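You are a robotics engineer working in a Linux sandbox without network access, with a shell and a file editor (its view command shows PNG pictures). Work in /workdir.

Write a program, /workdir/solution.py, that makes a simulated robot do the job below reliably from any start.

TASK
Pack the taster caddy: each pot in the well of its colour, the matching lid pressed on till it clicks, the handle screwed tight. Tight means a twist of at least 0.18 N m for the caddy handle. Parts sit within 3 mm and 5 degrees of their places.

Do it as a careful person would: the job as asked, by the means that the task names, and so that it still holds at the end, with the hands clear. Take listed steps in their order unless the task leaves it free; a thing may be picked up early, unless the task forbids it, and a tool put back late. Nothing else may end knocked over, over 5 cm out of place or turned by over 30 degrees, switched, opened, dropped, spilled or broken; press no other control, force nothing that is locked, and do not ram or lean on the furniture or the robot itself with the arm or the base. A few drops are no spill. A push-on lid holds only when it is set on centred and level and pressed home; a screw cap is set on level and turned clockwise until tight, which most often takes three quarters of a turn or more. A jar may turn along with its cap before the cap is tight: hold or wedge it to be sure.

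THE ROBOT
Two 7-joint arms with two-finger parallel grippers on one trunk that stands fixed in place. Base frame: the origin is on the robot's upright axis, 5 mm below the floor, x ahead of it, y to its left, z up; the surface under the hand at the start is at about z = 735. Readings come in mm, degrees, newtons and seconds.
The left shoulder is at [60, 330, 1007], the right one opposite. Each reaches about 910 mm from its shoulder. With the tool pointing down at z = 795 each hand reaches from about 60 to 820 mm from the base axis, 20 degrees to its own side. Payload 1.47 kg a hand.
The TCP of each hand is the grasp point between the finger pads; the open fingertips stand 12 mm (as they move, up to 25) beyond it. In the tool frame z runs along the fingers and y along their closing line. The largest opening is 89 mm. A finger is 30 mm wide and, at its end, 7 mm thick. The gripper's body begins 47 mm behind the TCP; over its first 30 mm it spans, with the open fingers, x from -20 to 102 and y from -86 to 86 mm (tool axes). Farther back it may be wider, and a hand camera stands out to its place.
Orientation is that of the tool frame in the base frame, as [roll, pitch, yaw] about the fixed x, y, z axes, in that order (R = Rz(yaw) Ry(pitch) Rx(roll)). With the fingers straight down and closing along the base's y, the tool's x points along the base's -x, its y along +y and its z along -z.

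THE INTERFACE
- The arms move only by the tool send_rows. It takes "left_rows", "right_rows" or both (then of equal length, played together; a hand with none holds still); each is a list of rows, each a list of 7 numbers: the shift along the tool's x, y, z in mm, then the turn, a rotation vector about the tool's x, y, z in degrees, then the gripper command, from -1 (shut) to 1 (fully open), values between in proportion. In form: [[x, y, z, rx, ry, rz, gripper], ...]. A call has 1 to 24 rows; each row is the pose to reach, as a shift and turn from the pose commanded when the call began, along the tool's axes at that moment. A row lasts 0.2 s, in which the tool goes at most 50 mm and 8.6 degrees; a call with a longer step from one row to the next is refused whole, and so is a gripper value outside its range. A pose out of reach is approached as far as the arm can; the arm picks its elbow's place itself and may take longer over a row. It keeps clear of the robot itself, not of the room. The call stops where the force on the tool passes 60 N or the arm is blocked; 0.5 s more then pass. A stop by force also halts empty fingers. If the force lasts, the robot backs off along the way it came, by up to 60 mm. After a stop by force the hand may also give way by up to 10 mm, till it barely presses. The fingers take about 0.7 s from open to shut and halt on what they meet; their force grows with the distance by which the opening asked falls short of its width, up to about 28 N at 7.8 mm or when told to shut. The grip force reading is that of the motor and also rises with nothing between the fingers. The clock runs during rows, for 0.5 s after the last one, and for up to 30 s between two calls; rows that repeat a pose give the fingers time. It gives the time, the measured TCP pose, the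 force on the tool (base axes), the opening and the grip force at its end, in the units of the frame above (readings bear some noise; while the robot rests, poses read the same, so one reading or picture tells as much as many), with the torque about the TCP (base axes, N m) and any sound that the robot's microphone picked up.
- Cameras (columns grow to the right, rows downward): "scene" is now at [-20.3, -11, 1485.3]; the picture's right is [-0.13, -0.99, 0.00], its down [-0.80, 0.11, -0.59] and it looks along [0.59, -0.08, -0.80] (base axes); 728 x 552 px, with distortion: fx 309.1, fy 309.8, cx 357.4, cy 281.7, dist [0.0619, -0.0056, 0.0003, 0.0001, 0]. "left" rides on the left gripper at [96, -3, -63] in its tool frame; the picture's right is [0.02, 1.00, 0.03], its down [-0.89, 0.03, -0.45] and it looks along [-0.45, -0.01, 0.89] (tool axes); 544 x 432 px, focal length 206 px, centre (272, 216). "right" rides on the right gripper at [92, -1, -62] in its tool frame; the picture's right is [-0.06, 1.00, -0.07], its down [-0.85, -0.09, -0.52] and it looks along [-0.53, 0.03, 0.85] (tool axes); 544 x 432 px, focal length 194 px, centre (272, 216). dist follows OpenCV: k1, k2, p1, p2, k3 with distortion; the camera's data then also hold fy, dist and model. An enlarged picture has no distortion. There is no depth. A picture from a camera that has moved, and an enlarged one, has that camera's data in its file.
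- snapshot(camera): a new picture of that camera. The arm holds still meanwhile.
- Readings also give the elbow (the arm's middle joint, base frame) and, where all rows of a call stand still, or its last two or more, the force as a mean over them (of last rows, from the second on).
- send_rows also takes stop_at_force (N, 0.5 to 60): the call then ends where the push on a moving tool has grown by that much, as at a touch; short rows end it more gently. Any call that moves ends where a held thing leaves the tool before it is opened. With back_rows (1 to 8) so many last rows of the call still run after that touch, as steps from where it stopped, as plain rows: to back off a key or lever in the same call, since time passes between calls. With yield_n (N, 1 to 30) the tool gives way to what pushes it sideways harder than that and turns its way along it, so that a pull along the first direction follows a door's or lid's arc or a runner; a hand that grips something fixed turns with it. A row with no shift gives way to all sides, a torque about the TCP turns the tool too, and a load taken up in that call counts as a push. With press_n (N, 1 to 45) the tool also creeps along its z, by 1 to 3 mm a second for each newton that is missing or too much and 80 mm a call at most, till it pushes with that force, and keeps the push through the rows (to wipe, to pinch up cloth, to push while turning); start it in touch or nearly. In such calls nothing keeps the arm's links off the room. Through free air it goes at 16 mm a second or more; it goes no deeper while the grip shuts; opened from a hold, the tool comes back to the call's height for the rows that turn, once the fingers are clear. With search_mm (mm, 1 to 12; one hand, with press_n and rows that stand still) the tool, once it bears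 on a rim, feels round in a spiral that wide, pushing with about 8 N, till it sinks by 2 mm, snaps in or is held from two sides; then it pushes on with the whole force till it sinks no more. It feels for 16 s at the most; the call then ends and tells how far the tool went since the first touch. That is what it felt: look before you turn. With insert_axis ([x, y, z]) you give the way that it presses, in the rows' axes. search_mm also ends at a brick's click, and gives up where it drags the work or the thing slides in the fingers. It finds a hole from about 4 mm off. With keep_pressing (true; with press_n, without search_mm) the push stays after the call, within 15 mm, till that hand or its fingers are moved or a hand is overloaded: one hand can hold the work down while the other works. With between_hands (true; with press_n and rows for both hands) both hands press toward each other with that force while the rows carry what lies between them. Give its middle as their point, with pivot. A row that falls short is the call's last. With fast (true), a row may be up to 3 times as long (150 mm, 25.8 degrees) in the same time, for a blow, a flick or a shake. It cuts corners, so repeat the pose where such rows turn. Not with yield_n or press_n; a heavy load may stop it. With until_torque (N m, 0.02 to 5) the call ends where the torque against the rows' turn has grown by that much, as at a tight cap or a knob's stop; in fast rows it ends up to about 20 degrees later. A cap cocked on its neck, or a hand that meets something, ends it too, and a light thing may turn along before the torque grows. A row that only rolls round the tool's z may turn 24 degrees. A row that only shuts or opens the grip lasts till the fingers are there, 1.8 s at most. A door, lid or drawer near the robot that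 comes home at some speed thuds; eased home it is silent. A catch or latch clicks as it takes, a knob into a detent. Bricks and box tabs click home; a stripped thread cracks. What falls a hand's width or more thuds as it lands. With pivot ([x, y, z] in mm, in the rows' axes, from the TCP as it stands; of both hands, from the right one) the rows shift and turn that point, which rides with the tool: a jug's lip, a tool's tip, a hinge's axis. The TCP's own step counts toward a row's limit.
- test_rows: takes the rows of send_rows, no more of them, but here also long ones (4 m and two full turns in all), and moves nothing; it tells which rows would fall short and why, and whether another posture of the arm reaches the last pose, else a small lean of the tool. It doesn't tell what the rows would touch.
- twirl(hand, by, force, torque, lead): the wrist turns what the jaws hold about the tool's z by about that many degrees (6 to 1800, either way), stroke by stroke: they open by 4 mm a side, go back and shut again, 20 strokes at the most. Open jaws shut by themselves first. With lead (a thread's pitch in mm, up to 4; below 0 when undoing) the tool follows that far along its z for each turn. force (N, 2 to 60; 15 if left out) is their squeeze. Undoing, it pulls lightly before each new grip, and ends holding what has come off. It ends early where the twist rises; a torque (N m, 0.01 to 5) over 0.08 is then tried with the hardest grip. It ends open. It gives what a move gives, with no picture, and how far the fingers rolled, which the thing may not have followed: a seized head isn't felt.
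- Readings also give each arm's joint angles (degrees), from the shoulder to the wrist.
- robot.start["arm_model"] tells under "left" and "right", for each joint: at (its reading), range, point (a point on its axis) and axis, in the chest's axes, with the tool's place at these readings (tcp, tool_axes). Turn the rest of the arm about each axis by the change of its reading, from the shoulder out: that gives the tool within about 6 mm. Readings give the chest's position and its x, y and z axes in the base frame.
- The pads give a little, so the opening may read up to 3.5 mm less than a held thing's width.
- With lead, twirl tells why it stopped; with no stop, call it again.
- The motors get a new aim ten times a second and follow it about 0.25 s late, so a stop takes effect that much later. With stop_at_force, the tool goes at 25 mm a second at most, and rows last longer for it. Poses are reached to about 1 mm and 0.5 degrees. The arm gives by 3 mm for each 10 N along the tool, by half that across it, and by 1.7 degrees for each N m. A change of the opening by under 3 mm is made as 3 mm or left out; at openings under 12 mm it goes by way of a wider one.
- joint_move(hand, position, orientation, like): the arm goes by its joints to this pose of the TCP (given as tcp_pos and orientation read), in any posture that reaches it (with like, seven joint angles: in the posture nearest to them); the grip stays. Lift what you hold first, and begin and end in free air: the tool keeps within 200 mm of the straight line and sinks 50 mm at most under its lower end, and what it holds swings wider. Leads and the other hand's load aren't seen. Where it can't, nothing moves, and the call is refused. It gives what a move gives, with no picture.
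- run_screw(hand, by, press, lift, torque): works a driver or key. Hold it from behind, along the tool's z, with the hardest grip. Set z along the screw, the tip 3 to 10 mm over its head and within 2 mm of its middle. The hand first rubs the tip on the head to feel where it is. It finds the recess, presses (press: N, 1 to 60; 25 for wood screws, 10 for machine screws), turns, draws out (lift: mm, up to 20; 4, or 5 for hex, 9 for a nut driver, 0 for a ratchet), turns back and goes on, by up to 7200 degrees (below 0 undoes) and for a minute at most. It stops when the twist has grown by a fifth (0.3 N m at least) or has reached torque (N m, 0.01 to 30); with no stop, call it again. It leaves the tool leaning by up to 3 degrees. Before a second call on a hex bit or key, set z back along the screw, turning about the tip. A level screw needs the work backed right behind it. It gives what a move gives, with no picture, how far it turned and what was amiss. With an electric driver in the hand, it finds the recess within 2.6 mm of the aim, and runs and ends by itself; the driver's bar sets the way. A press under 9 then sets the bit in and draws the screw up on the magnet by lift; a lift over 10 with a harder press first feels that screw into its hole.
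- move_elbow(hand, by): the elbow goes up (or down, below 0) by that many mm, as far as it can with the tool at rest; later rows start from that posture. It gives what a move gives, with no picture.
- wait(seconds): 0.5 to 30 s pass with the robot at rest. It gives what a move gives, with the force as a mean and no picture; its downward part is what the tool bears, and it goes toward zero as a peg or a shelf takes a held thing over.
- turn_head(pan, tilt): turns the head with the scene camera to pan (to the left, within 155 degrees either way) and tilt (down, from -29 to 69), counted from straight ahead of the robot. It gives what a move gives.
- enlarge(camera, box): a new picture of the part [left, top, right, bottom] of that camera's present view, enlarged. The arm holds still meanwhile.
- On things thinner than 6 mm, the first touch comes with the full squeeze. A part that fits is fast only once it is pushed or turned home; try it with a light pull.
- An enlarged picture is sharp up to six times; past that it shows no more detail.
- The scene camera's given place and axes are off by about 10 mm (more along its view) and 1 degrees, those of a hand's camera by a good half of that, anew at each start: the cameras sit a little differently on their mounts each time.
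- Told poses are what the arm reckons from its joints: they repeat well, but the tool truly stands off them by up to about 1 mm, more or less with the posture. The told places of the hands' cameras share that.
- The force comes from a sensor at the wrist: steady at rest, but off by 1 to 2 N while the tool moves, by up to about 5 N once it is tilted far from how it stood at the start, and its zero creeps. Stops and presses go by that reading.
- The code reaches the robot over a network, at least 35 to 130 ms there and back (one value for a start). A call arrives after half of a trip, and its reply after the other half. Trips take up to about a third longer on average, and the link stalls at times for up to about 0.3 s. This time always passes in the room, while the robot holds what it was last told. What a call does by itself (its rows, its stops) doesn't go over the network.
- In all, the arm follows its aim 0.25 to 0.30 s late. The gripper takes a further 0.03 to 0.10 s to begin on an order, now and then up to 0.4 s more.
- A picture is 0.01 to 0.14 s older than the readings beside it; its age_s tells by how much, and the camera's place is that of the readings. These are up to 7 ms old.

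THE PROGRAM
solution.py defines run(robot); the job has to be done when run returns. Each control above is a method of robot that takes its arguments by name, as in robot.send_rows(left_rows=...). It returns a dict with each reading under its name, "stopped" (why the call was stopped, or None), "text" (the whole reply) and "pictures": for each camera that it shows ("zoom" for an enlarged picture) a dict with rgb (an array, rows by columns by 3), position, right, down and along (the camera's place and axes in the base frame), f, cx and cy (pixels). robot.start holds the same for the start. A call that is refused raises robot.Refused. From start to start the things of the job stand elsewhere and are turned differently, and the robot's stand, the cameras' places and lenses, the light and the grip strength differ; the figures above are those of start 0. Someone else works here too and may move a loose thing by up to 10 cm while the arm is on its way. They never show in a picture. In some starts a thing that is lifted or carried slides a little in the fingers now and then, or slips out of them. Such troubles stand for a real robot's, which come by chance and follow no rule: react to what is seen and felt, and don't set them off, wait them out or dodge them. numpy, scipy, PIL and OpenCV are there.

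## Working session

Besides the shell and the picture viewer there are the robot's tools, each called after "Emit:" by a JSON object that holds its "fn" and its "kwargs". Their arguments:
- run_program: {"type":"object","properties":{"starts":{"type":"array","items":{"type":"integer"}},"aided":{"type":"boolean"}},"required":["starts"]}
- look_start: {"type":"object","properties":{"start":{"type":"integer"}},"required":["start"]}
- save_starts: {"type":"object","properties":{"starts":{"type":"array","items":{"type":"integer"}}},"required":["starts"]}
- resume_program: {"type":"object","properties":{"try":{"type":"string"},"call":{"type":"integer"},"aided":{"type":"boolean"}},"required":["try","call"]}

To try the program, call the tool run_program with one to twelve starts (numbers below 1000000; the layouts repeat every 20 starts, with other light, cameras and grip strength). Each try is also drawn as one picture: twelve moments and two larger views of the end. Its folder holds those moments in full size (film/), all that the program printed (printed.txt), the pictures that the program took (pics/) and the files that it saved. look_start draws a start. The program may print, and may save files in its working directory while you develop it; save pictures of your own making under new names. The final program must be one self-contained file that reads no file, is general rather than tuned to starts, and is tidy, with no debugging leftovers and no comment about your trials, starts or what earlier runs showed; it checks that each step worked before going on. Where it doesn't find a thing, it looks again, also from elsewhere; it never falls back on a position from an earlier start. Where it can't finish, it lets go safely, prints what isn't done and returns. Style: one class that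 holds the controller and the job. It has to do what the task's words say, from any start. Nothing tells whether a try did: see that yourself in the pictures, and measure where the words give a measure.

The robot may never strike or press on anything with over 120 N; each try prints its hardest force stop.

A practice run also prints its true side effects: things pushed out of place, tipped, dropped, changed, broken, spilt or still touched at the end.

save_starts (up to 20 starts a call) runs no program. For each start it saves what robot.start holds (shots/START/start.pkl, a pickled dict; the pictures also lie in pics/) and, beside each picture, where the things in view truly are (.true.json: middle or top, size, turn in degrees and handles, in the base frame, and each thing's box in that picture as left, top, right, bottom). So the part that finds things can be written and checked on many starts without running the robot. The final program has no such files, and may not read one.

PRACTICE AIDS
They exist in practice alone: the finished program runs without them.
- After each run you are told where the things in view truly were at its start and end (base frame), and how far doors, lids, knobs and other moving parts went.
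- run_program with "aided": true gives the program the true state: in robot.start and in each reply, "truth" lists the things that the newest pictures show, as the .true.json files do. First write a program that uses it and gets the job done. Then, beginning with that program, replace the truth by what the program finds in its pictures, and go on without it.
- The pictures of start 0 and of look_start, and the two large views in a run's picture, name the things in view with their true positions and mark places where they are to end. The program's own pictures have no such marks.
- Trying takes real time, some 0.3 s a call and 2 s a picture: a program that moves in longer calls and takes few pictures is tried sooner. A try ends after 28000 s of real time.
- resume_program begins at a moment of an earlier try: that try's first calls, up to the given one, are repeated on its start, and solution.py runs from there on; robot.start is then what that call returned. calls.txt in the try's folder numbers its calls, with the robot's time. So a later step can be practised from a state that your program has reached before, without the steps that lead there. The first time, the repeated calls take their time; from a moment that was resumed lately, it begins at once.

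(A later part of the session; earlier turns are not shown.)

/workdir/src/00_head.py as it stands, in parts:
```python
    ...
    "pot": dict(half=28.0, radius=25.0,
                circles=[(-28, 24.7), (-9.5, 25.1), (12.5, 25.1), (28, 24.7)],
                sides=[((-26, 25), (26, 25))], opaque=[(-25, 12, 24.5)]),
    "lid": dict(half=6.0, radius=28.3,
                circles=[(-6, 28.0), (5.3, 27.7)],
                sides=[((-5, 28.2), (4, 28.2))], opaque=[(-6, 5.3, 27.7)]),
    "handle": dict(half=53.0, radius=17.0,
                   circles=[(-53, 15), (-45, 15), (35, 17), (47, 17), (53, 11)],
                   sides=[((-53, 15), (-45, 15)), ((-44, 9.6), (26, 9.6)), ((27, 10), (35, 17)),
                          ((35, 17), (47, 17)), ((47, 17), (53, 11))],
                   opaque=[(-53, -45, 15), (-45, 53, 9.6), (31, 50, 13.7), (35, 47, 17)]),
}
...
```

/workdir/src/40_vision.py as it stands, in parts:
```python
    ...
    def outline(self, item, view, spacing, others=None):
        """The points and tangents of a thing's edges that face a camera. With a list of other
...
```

```bash
cd /workdir && for f in src/3*.py src/4*.py src/collect.py t_cal.py t_item.py lst.py mont.py; do echo "=== $f"; cat $f; done
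```

```text
=== src/30_motion.py
    # ------------------------------------------------------------------ moving

    def note(self, reply):
        """Keep the readings and the sounds of a reply."""
        if "left_tcp_pos" in reply:
            self.state = reply
        self.sounds += [line for line in reply["text"].splitlines() if line.startswith("heard")]
        return reply

    def pose(self, hand):
        axes = Rotation.from_euler("xyz", self.state[hand + "_orientation"], degrees=True).as_matrix()
        return np.array(self.state[hand + "_tcp_pos"], float), axes

    def outward(self, hand, place):
        """The bearing of a place from the hand's shoulder."""
        return bearing(place - self.shoulder[hand])

    def ease(self, hand, place, axes):
        """How far inside its limits the arm stays at a pose, elbow up; below 0 it can't get there."""
        shoulder, z = self.shoulder[hand], axes[:, 2]
        flange, elbow = place - HAND_LENGTH * z, shoulder + 250 * UP
        for _ in range(4):
            out = unit(across(flange - elbow, z))
            wrist = flange - WRIST_OFFSET * out
            span, line = np.linalg.norm(wrist - shoulder), unit(wrist - shoulder)
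            along = min((span ** 2 + UPPER_ARM ** 2 - FOREARM ** 2) / (2 * span), UPPER_ARM)
            elbow = shoulder + along * line + np.sqrt(max(UPPER_ARM ** 2 - along ** 2, 0)) * unit(across(UP, line))
        bend = np.degrees(np.arctan2((wrist - elbow) @ out, (wrist - elbow) @ z))
        return min(UPPER_ARM + FOREARM - 8 - span, span - 190, angle(out, -axes[:, 0]) - 14, bend - 12)

    def send(self, hand, poses, **options):
        """One call that takes the tool through the given (place, axes) poses."""
        here, axes = self.pose(hand)
        grip = float(np.clip(2 * self.opening[hand] / FULL_OPENING - 1, -1, 1))
        rows = [[*(axes.T @ (p - here)).tolist(),
                 *Rotation.from_matrix(axes.T @ r).as_rotvec(degrees=True).tolist(), grip] for p, r in poses]
        return self.note(self.robot.send_rows(**{hand + "_rows": rows}, **options))

    def path(self, hand, place, axes, step):
        """Poses on the straight way to a pose, rolling round the side that the wrist allows."""
        here, now = self.pose(hand)
        leans = [swing(-UP, r[:, 2]) for r in (now, axes)]
        yaw, end = (bearing(-(lean.T @ r)[:, 0]) for lean, r in zip(leans, (now, axes)))
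        first, last = Rotation.from_matrix(leans).as_rotvec(degrees=True)
        short = (end - yaw + 180) % 360 - 180
        start = (yaw - self.outward(hand, here - HAND_LENGTH * now[:, 2])) % 360
        finish = (end - self.outward(hand, place - HAND_LENGTH * axes[:, 2])) % 360
        swept = self.outward(hand, place) - self.outward(hand, here)
        roll = short + 360 * round((finish - start + swept - short) / 360)
        if np.linalg.norm(place - here) < 150 and abs(short) < 4:
            roll = short
        turning = np.hypot(roll, np.linalg.norm(last - first)) * 1.15
        count = max(1, int(np.ceil(max(np.linalg.norm(place - here) / step, turning / 8))))
        return [(here + k * (place - here), turn(first + k * (last - first)) @ pointing_down(yaw + k * roll))
                for k in np.arange(1, count + 1) / count]

    def move(self, hand, place, axes=None, step=40.0, within=3.0):
        """Go straight to a pose through free air. Tells whether the tool got there."""
        axes = self.pose(hand)[1] if axes is None else axes
        for _ in range(4):
            poses = self.path(hand, place, axes, step)
            for i in range(0, len(poses), 24):
                here, now = self.pose(hand)
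                behind = np.linalg.norm(poses[i][0] - here) > 49 or Rotation.from_matrix(
                    now.T @ poses[i][1]).magnitude() > np.radians(8.5)
                if behind or self.send(hand, poses[i:i + 24])["stopped"]:
                    break
            here, now = self.pose(hand)
            if np.linalg.norm(here - place) < within and np.abs(now - axes).max() < 0.025:
                return True
        return False

    def set_opening(self, hand, opening):
        """Open or shut the fingers where they are. Gives the width that they come to."""
        self.opening[hand] = opening
        return self.send(hand, [self.pose(hand)])[hand + "_width"]

    def feel(self, hand, place, axes, force=3.0, step=2.0):
        """Go slowly towards a pose until the tool touches something. Tells whether it did."""
        step = max(step, np.linalg.norm(place - self.pose(hand)[0]) / 23.5)
        return bool(self.send(hand, self.path(hand, place, axes, step), stop_at_force=force)["stopped"])

=== src/40_vision.py
    # ------------------------------------------------------------------ matching shapes to pictures

    def view(self, camera, picture):
        """A picture with its camera's data, corrected by what is known of the camera's error."""
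        u, _, v = np.linalg.svd(np.array([picture["right"], picture["down"], picture["along"]]).T)
        rgb = cv2.GaussianBlur(picture["rgb"].astype(np.float32), (0, 0), 0.8)
        log = np.log(rgb + 25)
        tone = 1.6 * log - log.mean(2, keepdims=True)
        view = SimpleNamespace(camera=camera, rgb=rgb, tone=tone, fields={}, f=picture["f"], axes=u @ v,
                               eye=np.array(picture["position"], float), size=np.array(rgb.shape[1::-1]),
                               centre=np.array([picture["cx"], picture["cy"]]) - 0.5, screens=[])
        return corrected(view, self.camera_error[camera])

    def cylinders(self, item, grown):
        """The opaque cylinders of a part."""
        s, axis = self.scale, item.axes[:, 2]
        return [(item.place + axis * s * (low + high) / 2, axis, s * (high - low) / 2 + grown, s * radius + grown)
                for low, high, radius in SHAPES[item.kind]["opaque"]]

    def outline(self, item, view, spacing, others=None):
        """The points and tangents of a thing's edges that face a camera. With a list of other
        things, leaves out what they or the fingers hide, and what is outside the picture."""
        if item.kind == "caddy":
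            corners = [np.sqrt(2) * heading(45 + 90 * k) for k in range(5)]
            curves = [segment(a * CADDY_HALF, b * CADDY_HALF, spacing) for a, b in zip(corners, corners[1:])]
            ring, tangents = circle(0, RING_OUTER, spacing)
            curves += [(ring + WELL_PITCH * corner, tangents) for corner in corners[:4]]
            screens = []
        else:
            shape, eye = SHAPES[item.kind], (view.eye - item.place) @ item.axes / self.scale
            curves = [circle(height, radius, spacing) for height, radius in shape["circles"]]
            for (h0, r0), (h1, r1) in shape["sides"]:
                graze = (r0 + (r1 - r0) * (eye[2] - h0) / (h1 - h0)) / np.hypot(*eye[:2])
                for side in (-1, 1) if abs(graze) < 0.95 else ():
                    out = heading(bearing(eye) + side * np.degrees(np.arccos(graze)))
                    curves.append(segment(r0 * out + h0 * UP, r1 * out + h1 * UP, spacing))
            screens = self.cylinders(item, -0.4)
        points = np.vstack([c[0] for c in curves]) @ item.axes.T * self.scale + item.place
        tangents = np.vstack([c[1] for c in curves]) @ item.axes.T
        seen = np.ones(len(points), bool)
        if others is not None:
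            screens = screens + view.screens + [c for other in others for c in self.cylinders(other, 1.0)]
            seen = framed(view, project(view, points))
        for screen in screens:
            seen &= ~hidden(points, view.eye, screen)
        return points[seen], tangents[seen]

    def match(self, item, views, shifts=np.zeros((1, 3)), slack=0.3, others=None):
        """How well a thing's outline lies on edges, give or take slack mm, at each of some shifts."""
        total, count = np.zeros(len(shifts)), 0
        for view in views:
            points, tangents = self.outline(item, view, np.clip(4 * slack, 2, 8), others)
            if len(points) < 8:
                continue
            n = normals(view, points, tangents)
            doubled = np.c_[n[:, 0] ** 2 - n[:, 1] ** 2, 2 * n[:, 0] * n[:, 1]].astype(np.float32)
            field = edge_field(view, slack * view.f / np.linalg.norm(item.place - view.eye))
            local, steps = ((v @ view.axes).astype(np.float32) for v in (points - view.eye, shifts))
            for i in range(0, len(shifts), 2000):
                x, y, z = (steps[i:i + 2000, None, k] + local[:, k] for k in range(3))
                zoom = np.float32(view.f) / np.maximum(z, 1)
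                found = cv2.remap(field, x * zoom + np.float32(view.centre[0]), y * zoom + np.float32(view.centre[1]),
                                  cv2.INTER_LINEAR)
                agreement = found[..., 0] * doubled[:, 0] + found[..., 1] * doubled[:, 1]
                total[i:i + 2000] += agreement.clip(-0.3, 1).sum(1)
            count += len(points)
        return total / max(count, 1)

    def fit(self, item, views, spans, freedom, others=(), prior=None):
        """Pull a thing's outline onto the nearest edges, searching the given spans (mm) in turn.

        freedom holds the expected errors, zero for fixed, of the shift (3) and turn (3) in the axes of
        the prior and, to calibrate, of the size in percent and the camera's shift (3) and turn (3).
        Gives the fitted thing and those last seven values."""
        prior = prior or item
        sigma = np.r_[freedom, np.zeros(13 - len(freedom))]
        free = np.flatnonzero(sigma)
        x = np.r_[(item.place - prior.place) @ prior.axes,
                  Rotation.from_matrix(prior.axes.T @ item.axes).as_rotvec(degrees=True), np.zeros(7)]

        def posed(x):
            return moved(item, place=prior.place + prior.axes @ x[:3], axes=prior.axes @ turn(x[3:6]))

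        def misses(x, pairs):
            at = posed(x)
            return np.concatenate([
                ((project(corrected(view, x[7:]), at.place + local @ at.axes.T * (1 + x[6] / 100)) - edge)
                 * normal).sum(1) * pixel for view, local, edge, normal, pixel in pairs])

        for span in spans:
            at, pairs, weights = posed(x), [], []
            for view in views:
                seen_from = corrected(view, x[7:])
                points, tangents = self.outline(at, seen_from, 2.0, others)
                if len(points) < 8:
                    continue
                pixel = (at.place - view.eye) @ view.axes[:, 2] / view.f
                grown = at.place + (points - at.place) * (1 + x[6] / 100)
                edge, normal, weight = nearest_edges(seen_from, grown, tangents, max(span / pixel, 1.5))
                pairs.append((view, (points - at.place) @ at.axes, edge, normal, pixel))
                weights.append(weight)
            for _ in range(3 if pairs else 0):
                miss = misses(x, pairs)
                slopes = np.array([misses(x + 0.01 * np.eye(13)[k], pairs) - miss for k in free]).T * 100
                weight = np.concatenate(weights) / (1 + (3 * miss / span) ** 2)
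                x[free] -= np.linalg.solve(slopes.T @ (slopes * weight[:, None]) + np.diag(sigma[free] ** -2.0),
                                           slopes.T @ (weight * miss) + x[free] / sigma[free] ** 2)
        result = posed(x)
        result.score = self.match(result, views, others=others)[0]
        return result, x[6:]

    def peaks(self, guesses, views, half, step, keep, others=None):
        """The best matches of some guesses, each slid about by up to half (x, y); best first."""
        found = []
        shifts = grid(*half, step)
        for guess in guesses:
            score = self.match(guess, views, shifts.reshape(-1, 3), 0.5 * step, others).reshape(shifts.shape[:2])
            tops = np.argwhere(score >= cv2.dilate(score, np.ones((5, 5))))
            for i, j in tops[np.argsort(-score[tuple(tops.T)])[:keep]]:
                found.append(moved(guess, place=guess.place + shifts[i, j], score=score[i, j]))
        return sorted(found, key=lambda item: -item.score)[:keep]

=== src/41_find.py
    def tints(self, item, views, others=()):
        """Colours seen on a part: on a lid's top, a pot's label or the handle's shaft."""
        found = []
        for view in views:
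            if item.kind == "lid":
                local = np.vstack([circle(6, radius, 4)[0] for radius in (8, 16, 23)])
            elif item.kind == "pot":
                local = np.vstack([circle(height, 25, 2)[0] for height in (-7, 10)])
            else:
                local = segment(-40 * UP, 45 * UP, 2)[0]
            points = item.place + self.scale * local @ item.axes.T
            seen = framed(view, project(view, points))
            if item.kind == "pot":
                facing = (unit(across(points - item.place, item.axes[:, 2])) * unit(view.eye - points)).sum(1)
                seen &= facing > 0.6 * facing.max()
            for screen in view.screens + [c for other in others for c in self.cylinders(other, 1.0)]:
                seen &= ~hidden(points, view.eye, screen)
            found.append(sample(view.rgb, project(view, points)[None])[0][seen])
        return np.vstack(found)

    def attitudes(self, item):
        """The ways in which a part may rest, starting from a rough idea of it."""
        axis = item.axes[:, 2]
        if abs(axis[2]) < 0.6:
            return [moved(item, axes=swing(UP, heading(yaw))) for yaw in range(0, 360, 8)]
        upright = swing(heading(0), np.sign(axis[2]) * UP) @ swing(UP, heading(0))
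        leans = [np.eye(3)] + [leaning(yaw, 12) for yaw in range(0, 360, 60) if item.kind != "handle"]
        return [item] + [moved(item, axes=lean @ upright) for lean in leans]

    def pin_down(self, item, views, half, others=()):
        """The best fit of a part to close views, within half mm of a rough idea of it."""
        guesses = [moved(guess, place=guess.place + rise * UP) for guess in self.attitudes(item) for rise in (-4, 4)]
        fits = [self.fit(guess, views, (5, 3, 2, 1.2, 1), (30, 30, 30, 20, 20, 0), others)[0]
                for guess in self.peaks(guesses, views, (half, half), 3.0, 4, others)]
        return max(fits, key=lambda fit: fit.score)

=== src/collect.py
    def __init__(self, robot):
        self.robot=robot; self.state=robot.start; self.sounds=[]
        self.opening={h:89. for h in SIDE}
        self.shoulder={h:np.array(robot.start['chest position'])+robot.start['arm_model'][h]['point'][0] for h in SIDE}
        self.mount={}
        for h in SIDE:
            p,R=self.pose(h); c=robot.start['pictures'][h]
            self.mount[h]=(R.T@(c['position']-p),R.T@np.array([c['right'],c['down'],c['along']]).T,c['f'])
        self.log=[]
    def shot(self,h,c,half,tag):
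        p,R=self.pose(h); t,A,f=self.mount[h]
        d=(c+half*np.array([[1,0,0],[-1,0,0],[0,1,0],[0,-1,0],[.7,.7,0],[.7,-.7,0],[-.7,.7,0],[-.7,-.7,0]])-p-R@t)@(R@A); u=d[:,:2]/d[:,2:]*f+[272,216]
        box=np.clip(np.r_[u.min(0),u.max(0)],0,[544,432]*2).astype(int).tolist()
        self.rec(h,self.robot.enlarge(camera=h,box=box),tag)
    def rec(self,h,o,tag):
        z=dict(list(o['pictures'].values())[0]); z['rgb']=None
        self.log.append(dict(z,camera=h,tag=tag,truth=o['truth']))
        pickle.dump(self.log,open('log.pkl','wb'))
    def view(self,h,c,rel,out,side,dist,fwd=15):
        az=self.outward(h,c)
        for more in range(0,50,5):
            R=leaning(az,out+more)@leaning(az+90*SIDE[h],side)@pointing_down(az+SIDE[h]*rel)
            p=c-R@(self.mount[h][0]+dist*np.array([-np.sin(np.radians(fwd)),0,np.cos(np.radians(fwd))]))
            if self.ease(h,p,R)>5: break
        else:
            print('no view',h,c,rel); return False
        ok=self.move(h,p,R)
        if not ok: print('FAIL',h,np.round(p),rel,out+more,side,round(self.ease(h,p,R)),np.round(self.pose(h)[0]-p),self.state['stopped'],self.state[h+'_joint angles'])
        if self.state[h+'_elbow'][2]<1100: print('low elbow',h,np.round(p),self.state[h+'_joint angles'])
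        return True
    def park(self,h):
        p=np.array([240,SIDE[h]*620,1020.])
        if not self.move(h,p,pointing_down(self.outward(h,p)+SIDE[h]*40)): print('park fail',self.state['text'])
import pickle
def run(robot):
    s=C(robot); th={t['name']:t for t in robot.start['truth']}
    for h in SIDE: s.park(h)
    s.note(robot.turn_head(pan=0,tilt=52))
    o=robot.snapshot(camera='scene'); s.rec('scene',o,'full'); c=o['pictures']['scene']
    th.update({t['name']:t for t in o['truth']})
    A=np.array([c['right'],c['down'],c['along']]).T
    for y in (300,0,-300):
        d=(np.array([[x,y+k,735] for x in (240,1000) for k in (-270,270)])-c['position'])@A; u=d[:,:2]/d[:,2:]*c['f']+[c['cx'],c['cy']]
        s.rec('scene',robot.enlarge(camera='scene',box=np.clip(np.r_[u.min(0),u.max(0)],0,[728,552]*2).astype(int).tolist()),'tile')
    cad=np.array(th['taster caddy']['centre'])
    for h in SIDE:
        for rel,out,side,dist in [(30,0,0,260),(60,10,-20,240),(170,5,15,300),(100,20,0,230)]:
            if s.view(h,cad,rel,out,side,dist): s.shot(h,cad,135,'taster caddy')
        for n,t in th.items():
            if ('pot' in n or 'handle' in n) and (t['centre'][1]-cad[1])*SIDE[h]>0:
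                c=np.array(t['centre'])
                for rel in (85,25):
                    if s.view(h,c,rel,0,0,210,30): s.shot(h,c,85 if 'handle' in n else 70,n)
        s.park(h)
=== t_cal.py
from dev import *
out={}
for d in RUNS:
    L=load(d)
    for h in SIDE:
        s=bare(); V=[v for v in L if v['camera']==h and v['tag']=='taster caddy']; t=tr(L[0],'taster caddy')
        if d.endswith('t6') and h=='right': continue
        S=t['size'][0]/170; T=np.r_[t['centre'][:2],np.mean(t['foot_top_z']+t['centre'][2:])+6*S]
        views=[s.view(h,v) for v in V]
        c=thing('caddy',T,turn(UP,t['yaw'])); s.scale=S
        c,x=s.fit(c,views,[8,8,6,4,3,2,1.2,1.2],[.3,.3,.02,0,0,.02,.02,5,5,6,.6,.6,.6])
        out[d,h]=(S*(1+x[0]/100),x[1:],c)
pickle.dump(out,open('tmp/cal.pkl','wb'))
=== t_item.py
from dev import *
cal=pickle.load(open('tmp/cal.pkl','rb')); rng=np.random.default_rng(0)
R={k:[] for k in SHAPES}; CR={}; bad=[]; labs=[]; fits={}
for d in RUNS:
    L=load(d)
    for h in SIDE:
        if (d,h) not in cal: continue
        s=bare(); s.scale,s.camera_error[h],c=cal[d,h]
        for n in sorted({v['tag'] for v in L if v['camera']==h}-{'taster caddy'}):
            V=[v for v in L if v['camera']==h and v['tag']==n]; t=tr(V[-1],n); k='handle' if 'handle' in n else 'lid' if 'lid' in n else 'pot'
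            if t is None: continue
            views=[s.view(h,v) for v in V]; T=np.array(t['centre']); t0=time.time()
            z=c.place[2]-26*s.scale+4+s.scale*(16 if k=='handle' else SHAPES[k]['half'])
            g=thing(k,np.r_[T[:2]+rng.uniform(-12,12,2),z],swing(UP,heading(0)) if k=='handle' else np.eye(3))
            f=s.pin_down(g,views,24); fits[d,n]=f
            row=np.r_[f.place-T,angle(f.axes[:,2],UP)-t['tilt'],f.score,time.time()-t0]; R[k].append(row)
            if np.abs(row[:3]).max()>2.2 or abs(row[3])>2.5:
                print(d,n,row,t['tilt']); bad+=[draw(s,v,[f]) for v in views]; labs+=[d[9:]+n]*2
            else:
                keep=dict(SHAPES[k])
                for i,cc in enumerate(keep['circles']+keep['sides']):
                    isc=i<len(keep['circles']); A=[];B=[]
                    SHAPES[k].update(circles=[cc] if isc else [],sides=[] if isc else [cc])
                    for v in views:
                        P,Tn=s.outline(f,v,1,[])
                        if len(P)<4: continue
                        px=(f.place-v.eye)@v.axes[:,2]/v.f; e,nn,w=nearest_edges(v,P,Tn,1.5/px); u=project(v,P); ax=f.axes[:,2]
                        J=np.c_[((project(v,P+ax*s.scale)-u)*nn).sum(1),((project(v,P+unit(across(P-f.place,ax))*s.scale)-u)*nn).sum(1)]
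                        CR.setdefault((k,cc),[]).append(np.c_[J*px,((e-u)*nn).sum(1)*px,w])
                SHAPES[k].update(keep)
for k,r in R.items(): r=np.array(r); print(k,len(r),'med',np.median(r,0),'sd',r.std(0),'minscore',r[:,4].min())
for key,a in CR.items():
    a=np.vstack(a); x=least_squares(lambda x:np.r_[(a[:,:2]@x-a[:,2])*a[:,3],x*.5],[0,0],loss='cauchy',f_scale=.25).x; print(key,'dh,dr',x,'w',round(a[:,3].mean(),2))
pickle.dump(fits,open('tmp/fits.pkl','wb'))
if bad: mont(bad[:12],'tmp/m.png',4,400,318,labs)
=== lst.py
import pickle,json,sys
def things(i):
    th={}
    for c in ['scene','left','right']:
        for t in json.load(open(f'shots/{i}/pics/000_{c}.true.json'))['things']:
            th[(t['name'],tuple(t.get('centre',t.get('top',[]))))]=t
    return list(th.values())
if __name__=='__main__':
  for i in sys.argv[1:]:
    out=[]
    for t in things(i):
        if 'size' not in t: continue
        n=t['name'].replace('cracker ','').replace('pot lid','lid').replace('caddy parts ','').replace('caddy ','').replace('taster ','')
        x=n+' '+','.join(str(int(x)) for x in t['centre'])
        if n in('caddy','handle'): x+=' yaw%d sz%d'%(t['yaw'],t['size'][0] if n=='caddy' else t['size'][2])
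        if t['tilt']: x+=' T%d'%t['tilt']
        out.append(x)
    print(i,' | '.join(out))
=== mont.py
import sys,cv2,numpy as np
def mont(files,out,cols=3,w=544,h=432,labels=None):
    ims=[]
    for i,f in enumerate(files):
        im=cv2.imread(f) if isinstance(f,str) else f
        im=cv2.resize(im,(w,h),interpolation=cv2.INTER_AREA)
        lab=labels[i] if labels else (f.split('/')[-1] if isinstance(f,str) else '')
        cv2.putText(im,lab,(3,14),0,0.45,(0,255,255),1); ims.append(im)
    while len(ims)%cols: ims.append(ims[0]*0)
    cv2.imwrite(out,np.vstack([np.hstack(ims[i:i+cols]) for i in range(0,len(ims),cols)]))
if __name__=='__main__':
    cols=int(sys.argv[1]); w=int(sys.argv[2]); mont(sys.argv[3:],'tmp/m.png',cols,w,int(w*432/544))
```

```bash
cd /workdir && python3 lst.py 0 1 2 3 4 5 6 7 8 9 10 11 12 13 14 15 16 17 18 19 | cut -c1-520; ls runs/010_start0 runs/010_start0/pics
```

```text
0 caddy 601,-33,757 yaw-163 sz182 | red pot 663,-196,774 | green pot 511,-338,774 | orange pot 426,237,774 | cream pot 638,282,774 | red lid 583,182,750 | green lid 467,-258,750 | orange lid 438,131,750 | cream lid 388,-152,746 T8 | handle 426,-352,758 yaw-116 sz114 T83 | board 549,207,739 | board 540,-263,739 | leaflet 860,-4,868
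1 caddy 629,45,760 yaw-78 sz173 | red pot 541,281,776 | green pot 665,253,776 | orange pot 618,-144,776 | cream pot 539,-214,776 | red lid 745,-222,754 | green lid 685,431,752 T13 | orange lid 524,172,754 | cream lid 731,274,754 | handle 769,-116,761 yaw44 sz108 T83 | board 645,-202,744 | board 574,298,744
2 caddy 580,130,747 yaw8 sz162 | red pot 543,-143,763 | green pot 611,417,755 | orange pot 368,-96,758 T9 | cream pot 550,297,763 | red lid 341,225,740 T13 | green lid 352,346,742 | orange lid 569,-63,742 | cream lid 412,-180,742 | handle 453,-113,752 yaw-140 sz101 T89 | board 528,-153,732 | board 451,336,732 | leaflet 848,58,861
3 caddy 607,26,746 yaw-99 sz174 | red pot 435,-292,762 | green pot 750,260,762 | orange pot 642,-234,762 | cream pot 560,227,762 | red lid 456,137,736 T9 | green lid 549,-291,739 | orange lid 456,-156,739 | cream lid 585,292,739 | handle 547,-230,750 yaw-156 sz108 T89 | board 609,237,729 | board 547,-206,729
4 caddy 618,-115,748 yaw-95 sz165 | red pot 704,46,764 | green pot 516,-297,764 | orange pot 560,-388,764 | cream pot 770,39,764 | red lid 695,133,742 | green lid 566,141,742 | orange lid 607,-305,742 | cream lid 455,-235,742 | handle 653,-264,752 yaw-56 sz103 T89 | board 582,-318,733 | board 631,108,733
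5 caddy 615,39,745 yaw-90 sz157 | red pot 541,378,760 | green pot 586,208,760 | orange pot 660,-187,760 | cream pot 639,-304,760 | red lid 363,176,737 T10 | green lid 496,-250,740 | orange lid 418,288,740 | cream lid 462,-144,737 T10 | handle 552,-175,749 yaw11 sz98 T89 | board 498,252,731 | board 605,-231,731
6 caddy 586,-28,749 yaw-163 sz176 | red pot 710,-392,757 | green pot 590,-342,765 | orange pot 554,257,765 | cream pot 739,235,765 | red lid 499,135,742 T3 | green lid 490,-324,742 | orange lid 751,162,742 | cream lid 482,-215,742 | handle 604,-182,748 yaw143 sz110 T93 | board 620,-263,732 | board 629,210,732
7 caddy 668,-205,744 yaw-19 sz181 | red pot 678,-14,760 | green pot 644,-459,760 | orange pot 799,39,760 | cream pot 513,-526,760 | red lid 498,-416,737 | green lid 456,-287,729 | orange lid 590,86,737 | cream lid 426,-437,737 | handle 551,-338,744 yaw138 sz113 T93 | board 548,-445,727 | board 662,74,727
8 caddy 578,66,741 yaw107 sz174 | red pot 534,-259,758 | green pot 510,316,758 | orange pot 421,-258,758 | cream pot 363,373,758 | red lid 590,-182,735 | green lid 452,-156,735 | orange lid 645,243,727 | cream lid 327,299,735 | handle 414,-98,742 yaw174 sz108 T94 | board 473,328,725 | board 536,-192,725
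9 caddy 536,-55,750 yaw-57 sz158 | red pot 646,221,766 | green pot 444,250,766 | orange pot 551,-239,766 | cream pot 682,-351,766 | red lid 490,-259,745 | green lid 411,-216,742 T11 | orange lid 565,-359,745 | cream lid 609,138,745 | handle 622,-237,750 yaw170 sz99 T94 | board 552,-312,736 | board 581,184,736
10 caddy 496,112,743 yaw-89 sz172 | red pot 594,-221,759 | green pot 412,288,759 | orange pot 582,356,759 | cream pot 660,-195,759 | red lid 350,156,729 | green lid 462,-127,737 | orange lid 383,359,737 | cream lid 469,-198,737 | handle 663,-97,747 yaw-127 sz107 T89 | board 562,-135,727 | board 469,347,727
11 caddy 445,-55,747 yaw-82 sz177 | red pot 644,-296,763 | green pot 568,156,763 | orange pot 516,-316,763 | cream pot 498,269,763 | red lid 351,152,740 | green lid 426,-376,740 | orange lid 479,-215,740 | cream lid 478,113,740 | handle 425,-254,751 yaw91 sz110 T89 | board 459,179,730 | board 506,-270,730 | leaflet 769,-5,858
12 caddy 642,-111,740 yaw-84 sz160 | red pot 684,-368,755 | green pot 729,173,747 | orange pot 451,-317,755 | cream pot 667,11,751 T11 | red lid 602,164,735 | green lid 504,-309,735 | orange lid 454,-419,735 | cream lid 467,17,735 | handle 682,-266,740 yaw-25 sz100 T94 | board 565,-346,725 | board 561,106,725 | leaflet 889,-229,854
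13 caddy 407,28,740 yaw-96 sz168 | red pot 501,309,755 | green pot 338,-216,755 | orange pot 527,-307,755 | cream pot 576,123,748 | red lid 376,279,734 | green lid 594,244,734 | orange lid 531,-175,734 | cream lid 302,-336,734 | handle 421,-281,744 yaw103 sz105 T89 | board 415,-246,724 | board 465,252,724 | leaflet 787,105,853
14 caddy 698,-51,743 yaw67 sz184 | red pot 555,-338,759 | green pot 710,281,759 | orange pot 723,132,759 | cream pot 517,-147,759 | red lid 529,161,735 | green lid 598,138,735 | orange lid 709,-310,735 | cream lid 632,-372,735 | handle 577,-211,746 yaw-152 sz115 T89 | board 644,210,725 | board 582,-271,725
15 caddy 606,-30,741 yaw13 sz160 | red pot 549,-283,756 | green pot 737,183,749 | orange pot 578,-388,756 | cream pot 456,84,754 T16 | red lid 448,-177,736 | green lid 493,273,736 | orange lid 630,304,736 | cream lid 620,-331,736 | handle 454,-333,745 yaw129 sz100 T89 | board 560,213,726 | board 513,-269,726
16 caddy 596,-257,760 yaw-107 sz182 | red pot 656,-116,776 | green pot 750,23,776 | orange pot 343,-481,776 | cream pot 542,-550,776 | red lid 489,75,752 | green lid 460,-546,752 | orange lid 759,-65,749 T7 | cream lid 435,-363,752 | handle 628,-428,760 yaw112 sz114 T93 | board 598,-8,742 | board 500,-470,742
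17 caddy 557,189,757 yaw-70 sz174 | red pot 710,-100,773 | green pot 579,471,773 | orange pot 590,-59,773 | cream pot 343,248,765 | red lid 354,444,750 | green lid 425,-142,748 T12 | orange lid 440,429,750 | cream lid 505,18,750 | handle 605,89,753 yaw83 sz109 T89 | board 478,400,740 | board 570,-67,740 | leaflet 829,245,869
18 caddy 503,118,742 yaw-103 sz158 | red pot 527,-153,757 | green pot 728,221,749 | orange pot 696,374,757 | cream pot 564,-23,757 | red lid 486,306,737 | green lid 418,-10,737 | orange lid 548,386,737 | cream lid 331,-143,729 | handle 657,-29,742 yaw30 sz99 T94 | board 515,-96,727
19 caddy 695,27,748 yaw-83 sz170 | red pot 491,-149,759 T10 | green pot 787,333,756 | orange pot 804,-192,760 T11 | cream pot 762,186,759 T10 | red lid 480,196,741 | green lid 578,-140,741 | orange lid 660,313,741 | cream lid 538,-293,741 | handle 730,-255,751 yaw-130 sz106 T89 | board 601,253,731 | board 652,-225,731
runs/010_start0:
calls.txt
film
film.png
log.pkl
pics
printed.txt
solution.py

runs/010_start0/pics:
000_left.json
000_left.png
000_right.json
000_right.png
000_scene.json
000_scene.png
005_scene.json
005_scene.png
006_zoom.json
006_zoom.png
007_zoom.json
007_zoom.png
008_zoom.json
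008_zoom.png
011_zoom.json
011_zoom.png
013_zoom.json
013_zoom.png
016_zoom.json
016_zoom.png
018_zoom.json
018_zoom.png
021_zoom.json
021_zoom.png
023_zoom.json
023_zoom.png
026_zoom.json
026_zoom.png
028_zoom.json
028_zoom.png
030_zoom.json
030_zoom.png
033_zoom.json
033_zoom.png
035_zoom.json
035_zoom.png
037_zoom.json
037_zoom.png
041_zoom.json
041_zoom.png
044_zoom.json
044_zoom.png
046_zoom.json
046_zoom.png
049_zoom.json
049_zoom.png
051_zoom.json
051_zoom.png
053_zoom.json
053_zoom.png
056_zoom.json
056_zoom.png
058_zoom.json
058_zoom.png
060_zoom.json
060_zoom.png
063_zoom.json
063_zoom.png
065_zoom.json
065_zoom.png
067_zoom.json
067_zoom.png
070_zoom.json
070_zoom.png
072_zoom.json
072_zoom.png
```

View /workdir/start0/pics/000_scene.png

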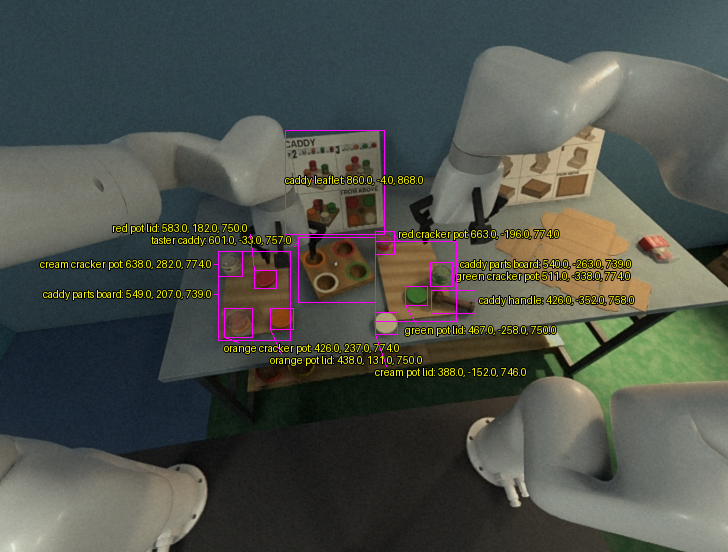

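```bash
cd /workdir && python3 - <<'E'
import re
s=open('t_item.py').read()
s=s.replace("SHAPES[k].update(circles=[cc] if isc else [],sides=[] if isc else [cc])\n                    for v in views:\n                        P,Tn=s.outline(f,v,1,[])","SHAPES[k].update(circles=[cc] if isc else [],sides=[] if isc else [cc])\n                    for v in views:\n                        try: P,Tn=s.outline(f,v,1,[])\n                        except ValueError: continue")
open('t_item.py','w').write(s)
E
python3 t_item.py | tail -40; cp tmp/m.png tmp/bad.png; python3 mont.py 3 600 runs/010_start0/pics/00[678]_zoom.png runs/010_start2/pics/00[678]_zoom.png runs/010_start15/pics/00[678]_zoom.png
```

```text
runs/010_start1 cream pot lid [-0.96 -0.86  0.62  2.62  0.55  0.13] 0
runs/010_start1 orange pot lid [-0.73 -0.59  0.32  2.73  0.72  0.11] 0
runs/010_start3 cream pot lid [-1.75  0.42 -0.59  3.03  0.49  0.13] 0
runs/010_start3 red pot lid [-0.45  0.2  -0.74  2.55  0.65  0.13] 9
runs/010_start3 green pot lid [0.41 0.2  0.6  2.71 0.62 0.13] 0
runs/010_start3 orange pot lid [-0.01  0.2   0.25  3.31  0.65  0.14] 0
runs/010_start4 green pot lid [-1.59  0.9   0.7   2.73  0.71  0.13] 0
runs/010_start4 red pot lid [-1.34  1.14  0.01  3.1   0.67  0.13] 0
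runs/010_start5 orange pot lid [ 0.01 -0.03  0.04  2.64  0.76  0.13] 0
runs/010_start5 red pot lid [-0.56  0.34  0.44  3.43  0.73  0.14] 10
runs/010_start5 green pot lid [ 0.35 -0.18 -0.78  2.74  0.72  0.12] 0
runs/010_start8 green pot lid [-0.76 -0.06  0.26  2.58  0.67  0.12] 0
runs/010_start9 green pot lid [-0.63 -0.1  -0.56  3.62  0.69  0.12] 11
runs/010_start9 orange pot lid [-0.66 -0.74 -0.55  4.26  0.61  0.13] 0
runs/010_start9 red pot lid [-0.97 -0.43 -0.27  2.54  0.62  0.14] 0
runs/009_start19 orange pot lid [-0.48 -0.11  0.16  3.01  0.74  0.11] 0
runs/009_start19 red pot lid [-0.4  -0.15  0.43  3.04  0.68  0.12] 0
pot 54 med [-0.11  0.02  0.14  0.89  0.56  0.17] sd [0.59 0.5  0.75 0.35 0.07 0.01] minscore 0.3422964798776727
lid 54 med [-0.48 -0.05  0.24  2.28  0.68  0.13] sd [0.69 0.5  0.59 0.88 0.07 0.01] minscore 0.48577520349523523
handle 13 med [-0.42  0.08 -0.31 -0.02  0.42  0.33] sd [0.69 0.57 0.69 0.56 0.03 0.02] minscore 0.36587008437669344
('pot', (-28, 24.7)) dh,dr [1.06 0.35] w 0.78
('pot', (-9.5, 25.1)) dh,dr [0.55 0.11] w 0.81
('pot', (12.5, 25.1)) dh,dr [0.24 0.06] w 0.8
('pot', (28, 24.7)) dh,dr [-0.63  0.11] w 0.62
('pot', ((-26, 25), (26, 25))) dh,dr [0.   0.01] w 0.78
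('lid', (-6, 28.0)) dh,dr [1.08 0.2 ] w 0.76
('lid', (5.3, 27.7)) dh,dr [-0.16  0.13] w 0.86
('lid', ((-5, 28.2), (4, 28.2))) dh,dr [ 0.   -0.06] w 0.86
('handle', (-53, 15)) dh,dr [-0.04 -0.13] w 0.69
('handle', (-45, 15)) dh,dr [-0.02 -0.16] w 0.66
('handle', (35, 17)) dh,dr [-1.35 -0.14] w 0.34
('handle', (47, 17)) dh,dr [ 0.12 -0.03] w 0.52
('handle', (53, 11)) dh,dr [0.01 1.39] w 0.63
('handle', ((-53, 15), (-45, 15))) dh,dr [ 0.  -0.2] w 0.75
('handle', ((-44, 9.6), (26, 9.6))) dh,dr [ 0.   -0.24] w 0.76
('handle', ((27, 10), (35, 17))) dh,dr [-0.32  0.57] w 0.68
('handle', ((35, 17), (47, 17))) dh,dr [ 0.   -0.18] w 0.8
('handle', ((47, 17), (53, 11))) dh,dr [0.3  0.18] w 0.66
```

View /workdir/tmp/m.png

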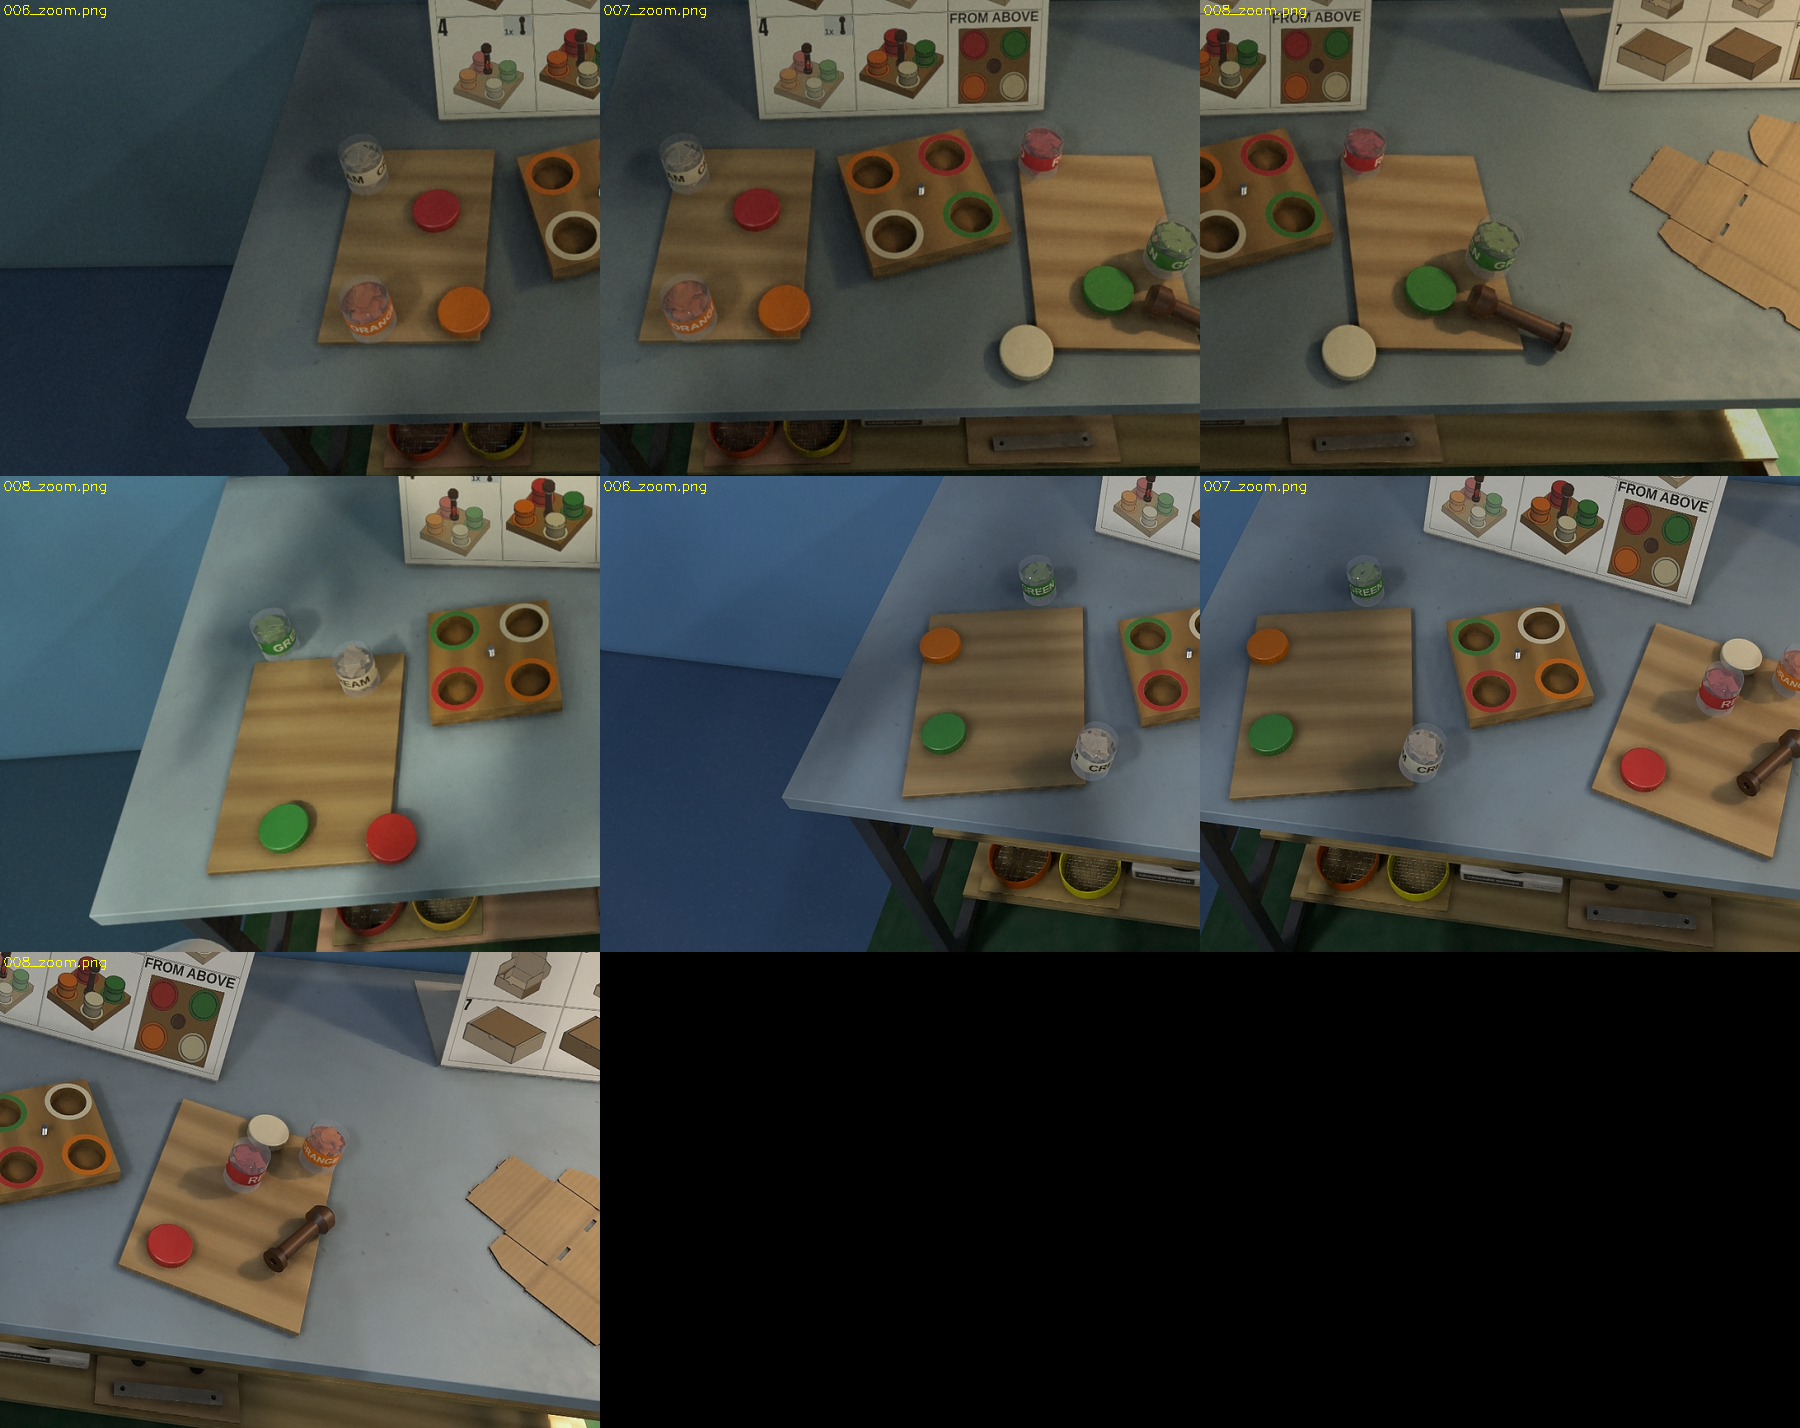

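View /workdir/tmp/bad.png

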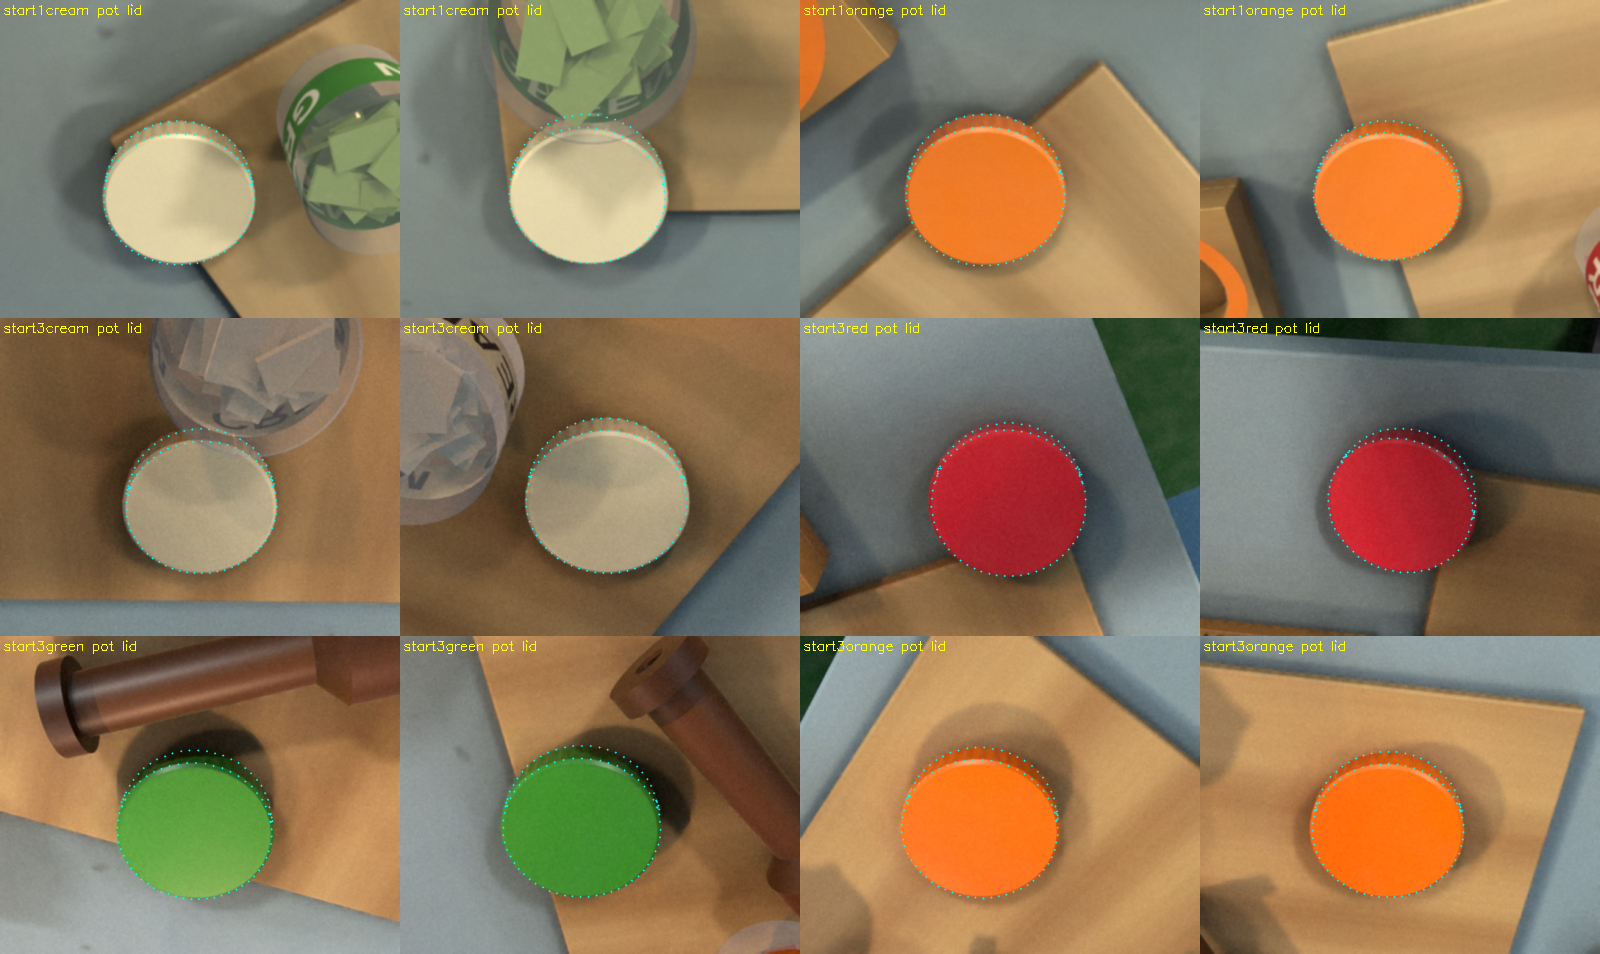

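```bash
cd /workdir && python3 - <<'E'
s=open('src/00_head.py').read()
s=s.replace("circles=[(-28, 24.7), (-9.5, 25.1), (12.5, 25.1), (28, 24.7)]","circles=[(-27, 25), (-9.2, 25.1), (12.6, 25.1), (27.2, 24.8)]")
s=s.replace("circles=[(-6, 28.0), (5.3, 27.7)]","circles=[(-5.2, 28.1), (4.5, 28.0)]").replace("opaque=[(-6, 5.3, 27.7)]","opaque=[(-5.2, 4.5, 28.0)]")
s=s.replace("circles=[(-53, 15), (-45, 15), (35, 17), (47, 17), (53, 11)]","circles=[(-53, 15), (-45, 15), (34, 17), (47, 17), (53, 12)]")
s=s.replace("((-44, 9.6), (26, 9.6)), ((27, 10), (35, 17))","((-44, 9.4), (25, 9.4)), ((26, 10), (34, 17))").replace("((35, 17), (47, 17)), ((47, 17), (53, 11))","((34, 17), (47, 17)), ((47, 17), (53, 12))")
s=s.replace("(-45, 53, 9.6), (31, 50, 13.7), (35, 47, 17)","(-45, 53, 9.4), (30, 51, 13.5), (34, 47, 17)")
open('src/00_head.py','w').write(s)
E
python3 t_item.py | tail -30
```

```text
runs/010_start1 green pot lid [ -1.31  -0.73  -3.26 -12.47   0.5    0.11] 13
runs/010_start3 green cracker pot [-0.81 -0.19 -2.73  2.53  0.33  0.16] 0
runs/010_start5 red pot lid [-0.26  0.21  0.21  3.16  0.75  0.11] 10
runs/010_start9 orange pot lid [-0.39 -0.91 -0.42  2.64  0.64  0.11] 0
pot 54 med [-0.2   0.04  0.22  0.59  0.59  0.15] sd [0.61 0.5  0.82 0.38 0.08 0.01] minscore 0.32539955580088387
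lid 54 med [-0.33 -0.05  0.39  1.34  0.69  0.11] sd [0.69 0.5  0.82 1.98 0.08 0.  ] minscore 0.49559906451371466
handle 13 med [-0.43  0.02 -0.21 -0.18  0.48  0.3 ] sd [0.7  0.56 0.62 0.52 0.04 0.01] minscore 0.4041132991254215
('pot', (-27, 25)) dh,dr [0.4 0.1] w 0.78
('pot', (-9.2, 25.1)) dh,dr [0.28 0.11] w 0.81
('pot', (12.6, 25.1)) dh,dr [0.03 0.07] w 0.81
('pot', (27.2, 24.8)) dh,dr [-0.18  0.09] w 0.63
('pot', ((-26, 25), (26, 25))) dh,dr [0.   0.01] w 0.78
('lid', (-5.2, 28.1)) dh,dr [-0.26  0.17] w 0.76
('lid', (4.5, 28.0)) dh,dr [0.05 0.05] w 0.86
('lid', ((-5, 28.2), (4, 28.2))) dh,dr [0.   0.01] w 0.86
('handle', (-53, 15)) dh,dr [-0.05 -0.11] w 0.68
('handle', (-45, 15)) dh,dr [-0.02 -0.17] w 0.66
('handle', (34, 17)) dh,dr [-0.83 -0.15] w 0.54
('handle', (47, 17)) dh,dr [ 0.15 -0.14] w 0.52
('handle', (53, 12)) dh,dr [0.09 0.71] w 0.68
('handle', ((-53, 15), (-45, 15))) dh,dr [ 0.   -0.22] w 0.75
('handle', ((-44, 9.4), (25, 9.4))) dh,dr [ 0.   -0.11] w 0.77
('handle', ((26, 10), (34, 17))) dh,dr [-0.04  0.04] w 0.72
('handle', ((34, 17), (47, 17))) dh,dr [ 0.   -0.24] w 0.8
('handle', ((47, 17), (53, 12))) dh,dr [0.12 0.11] w 0.77
```

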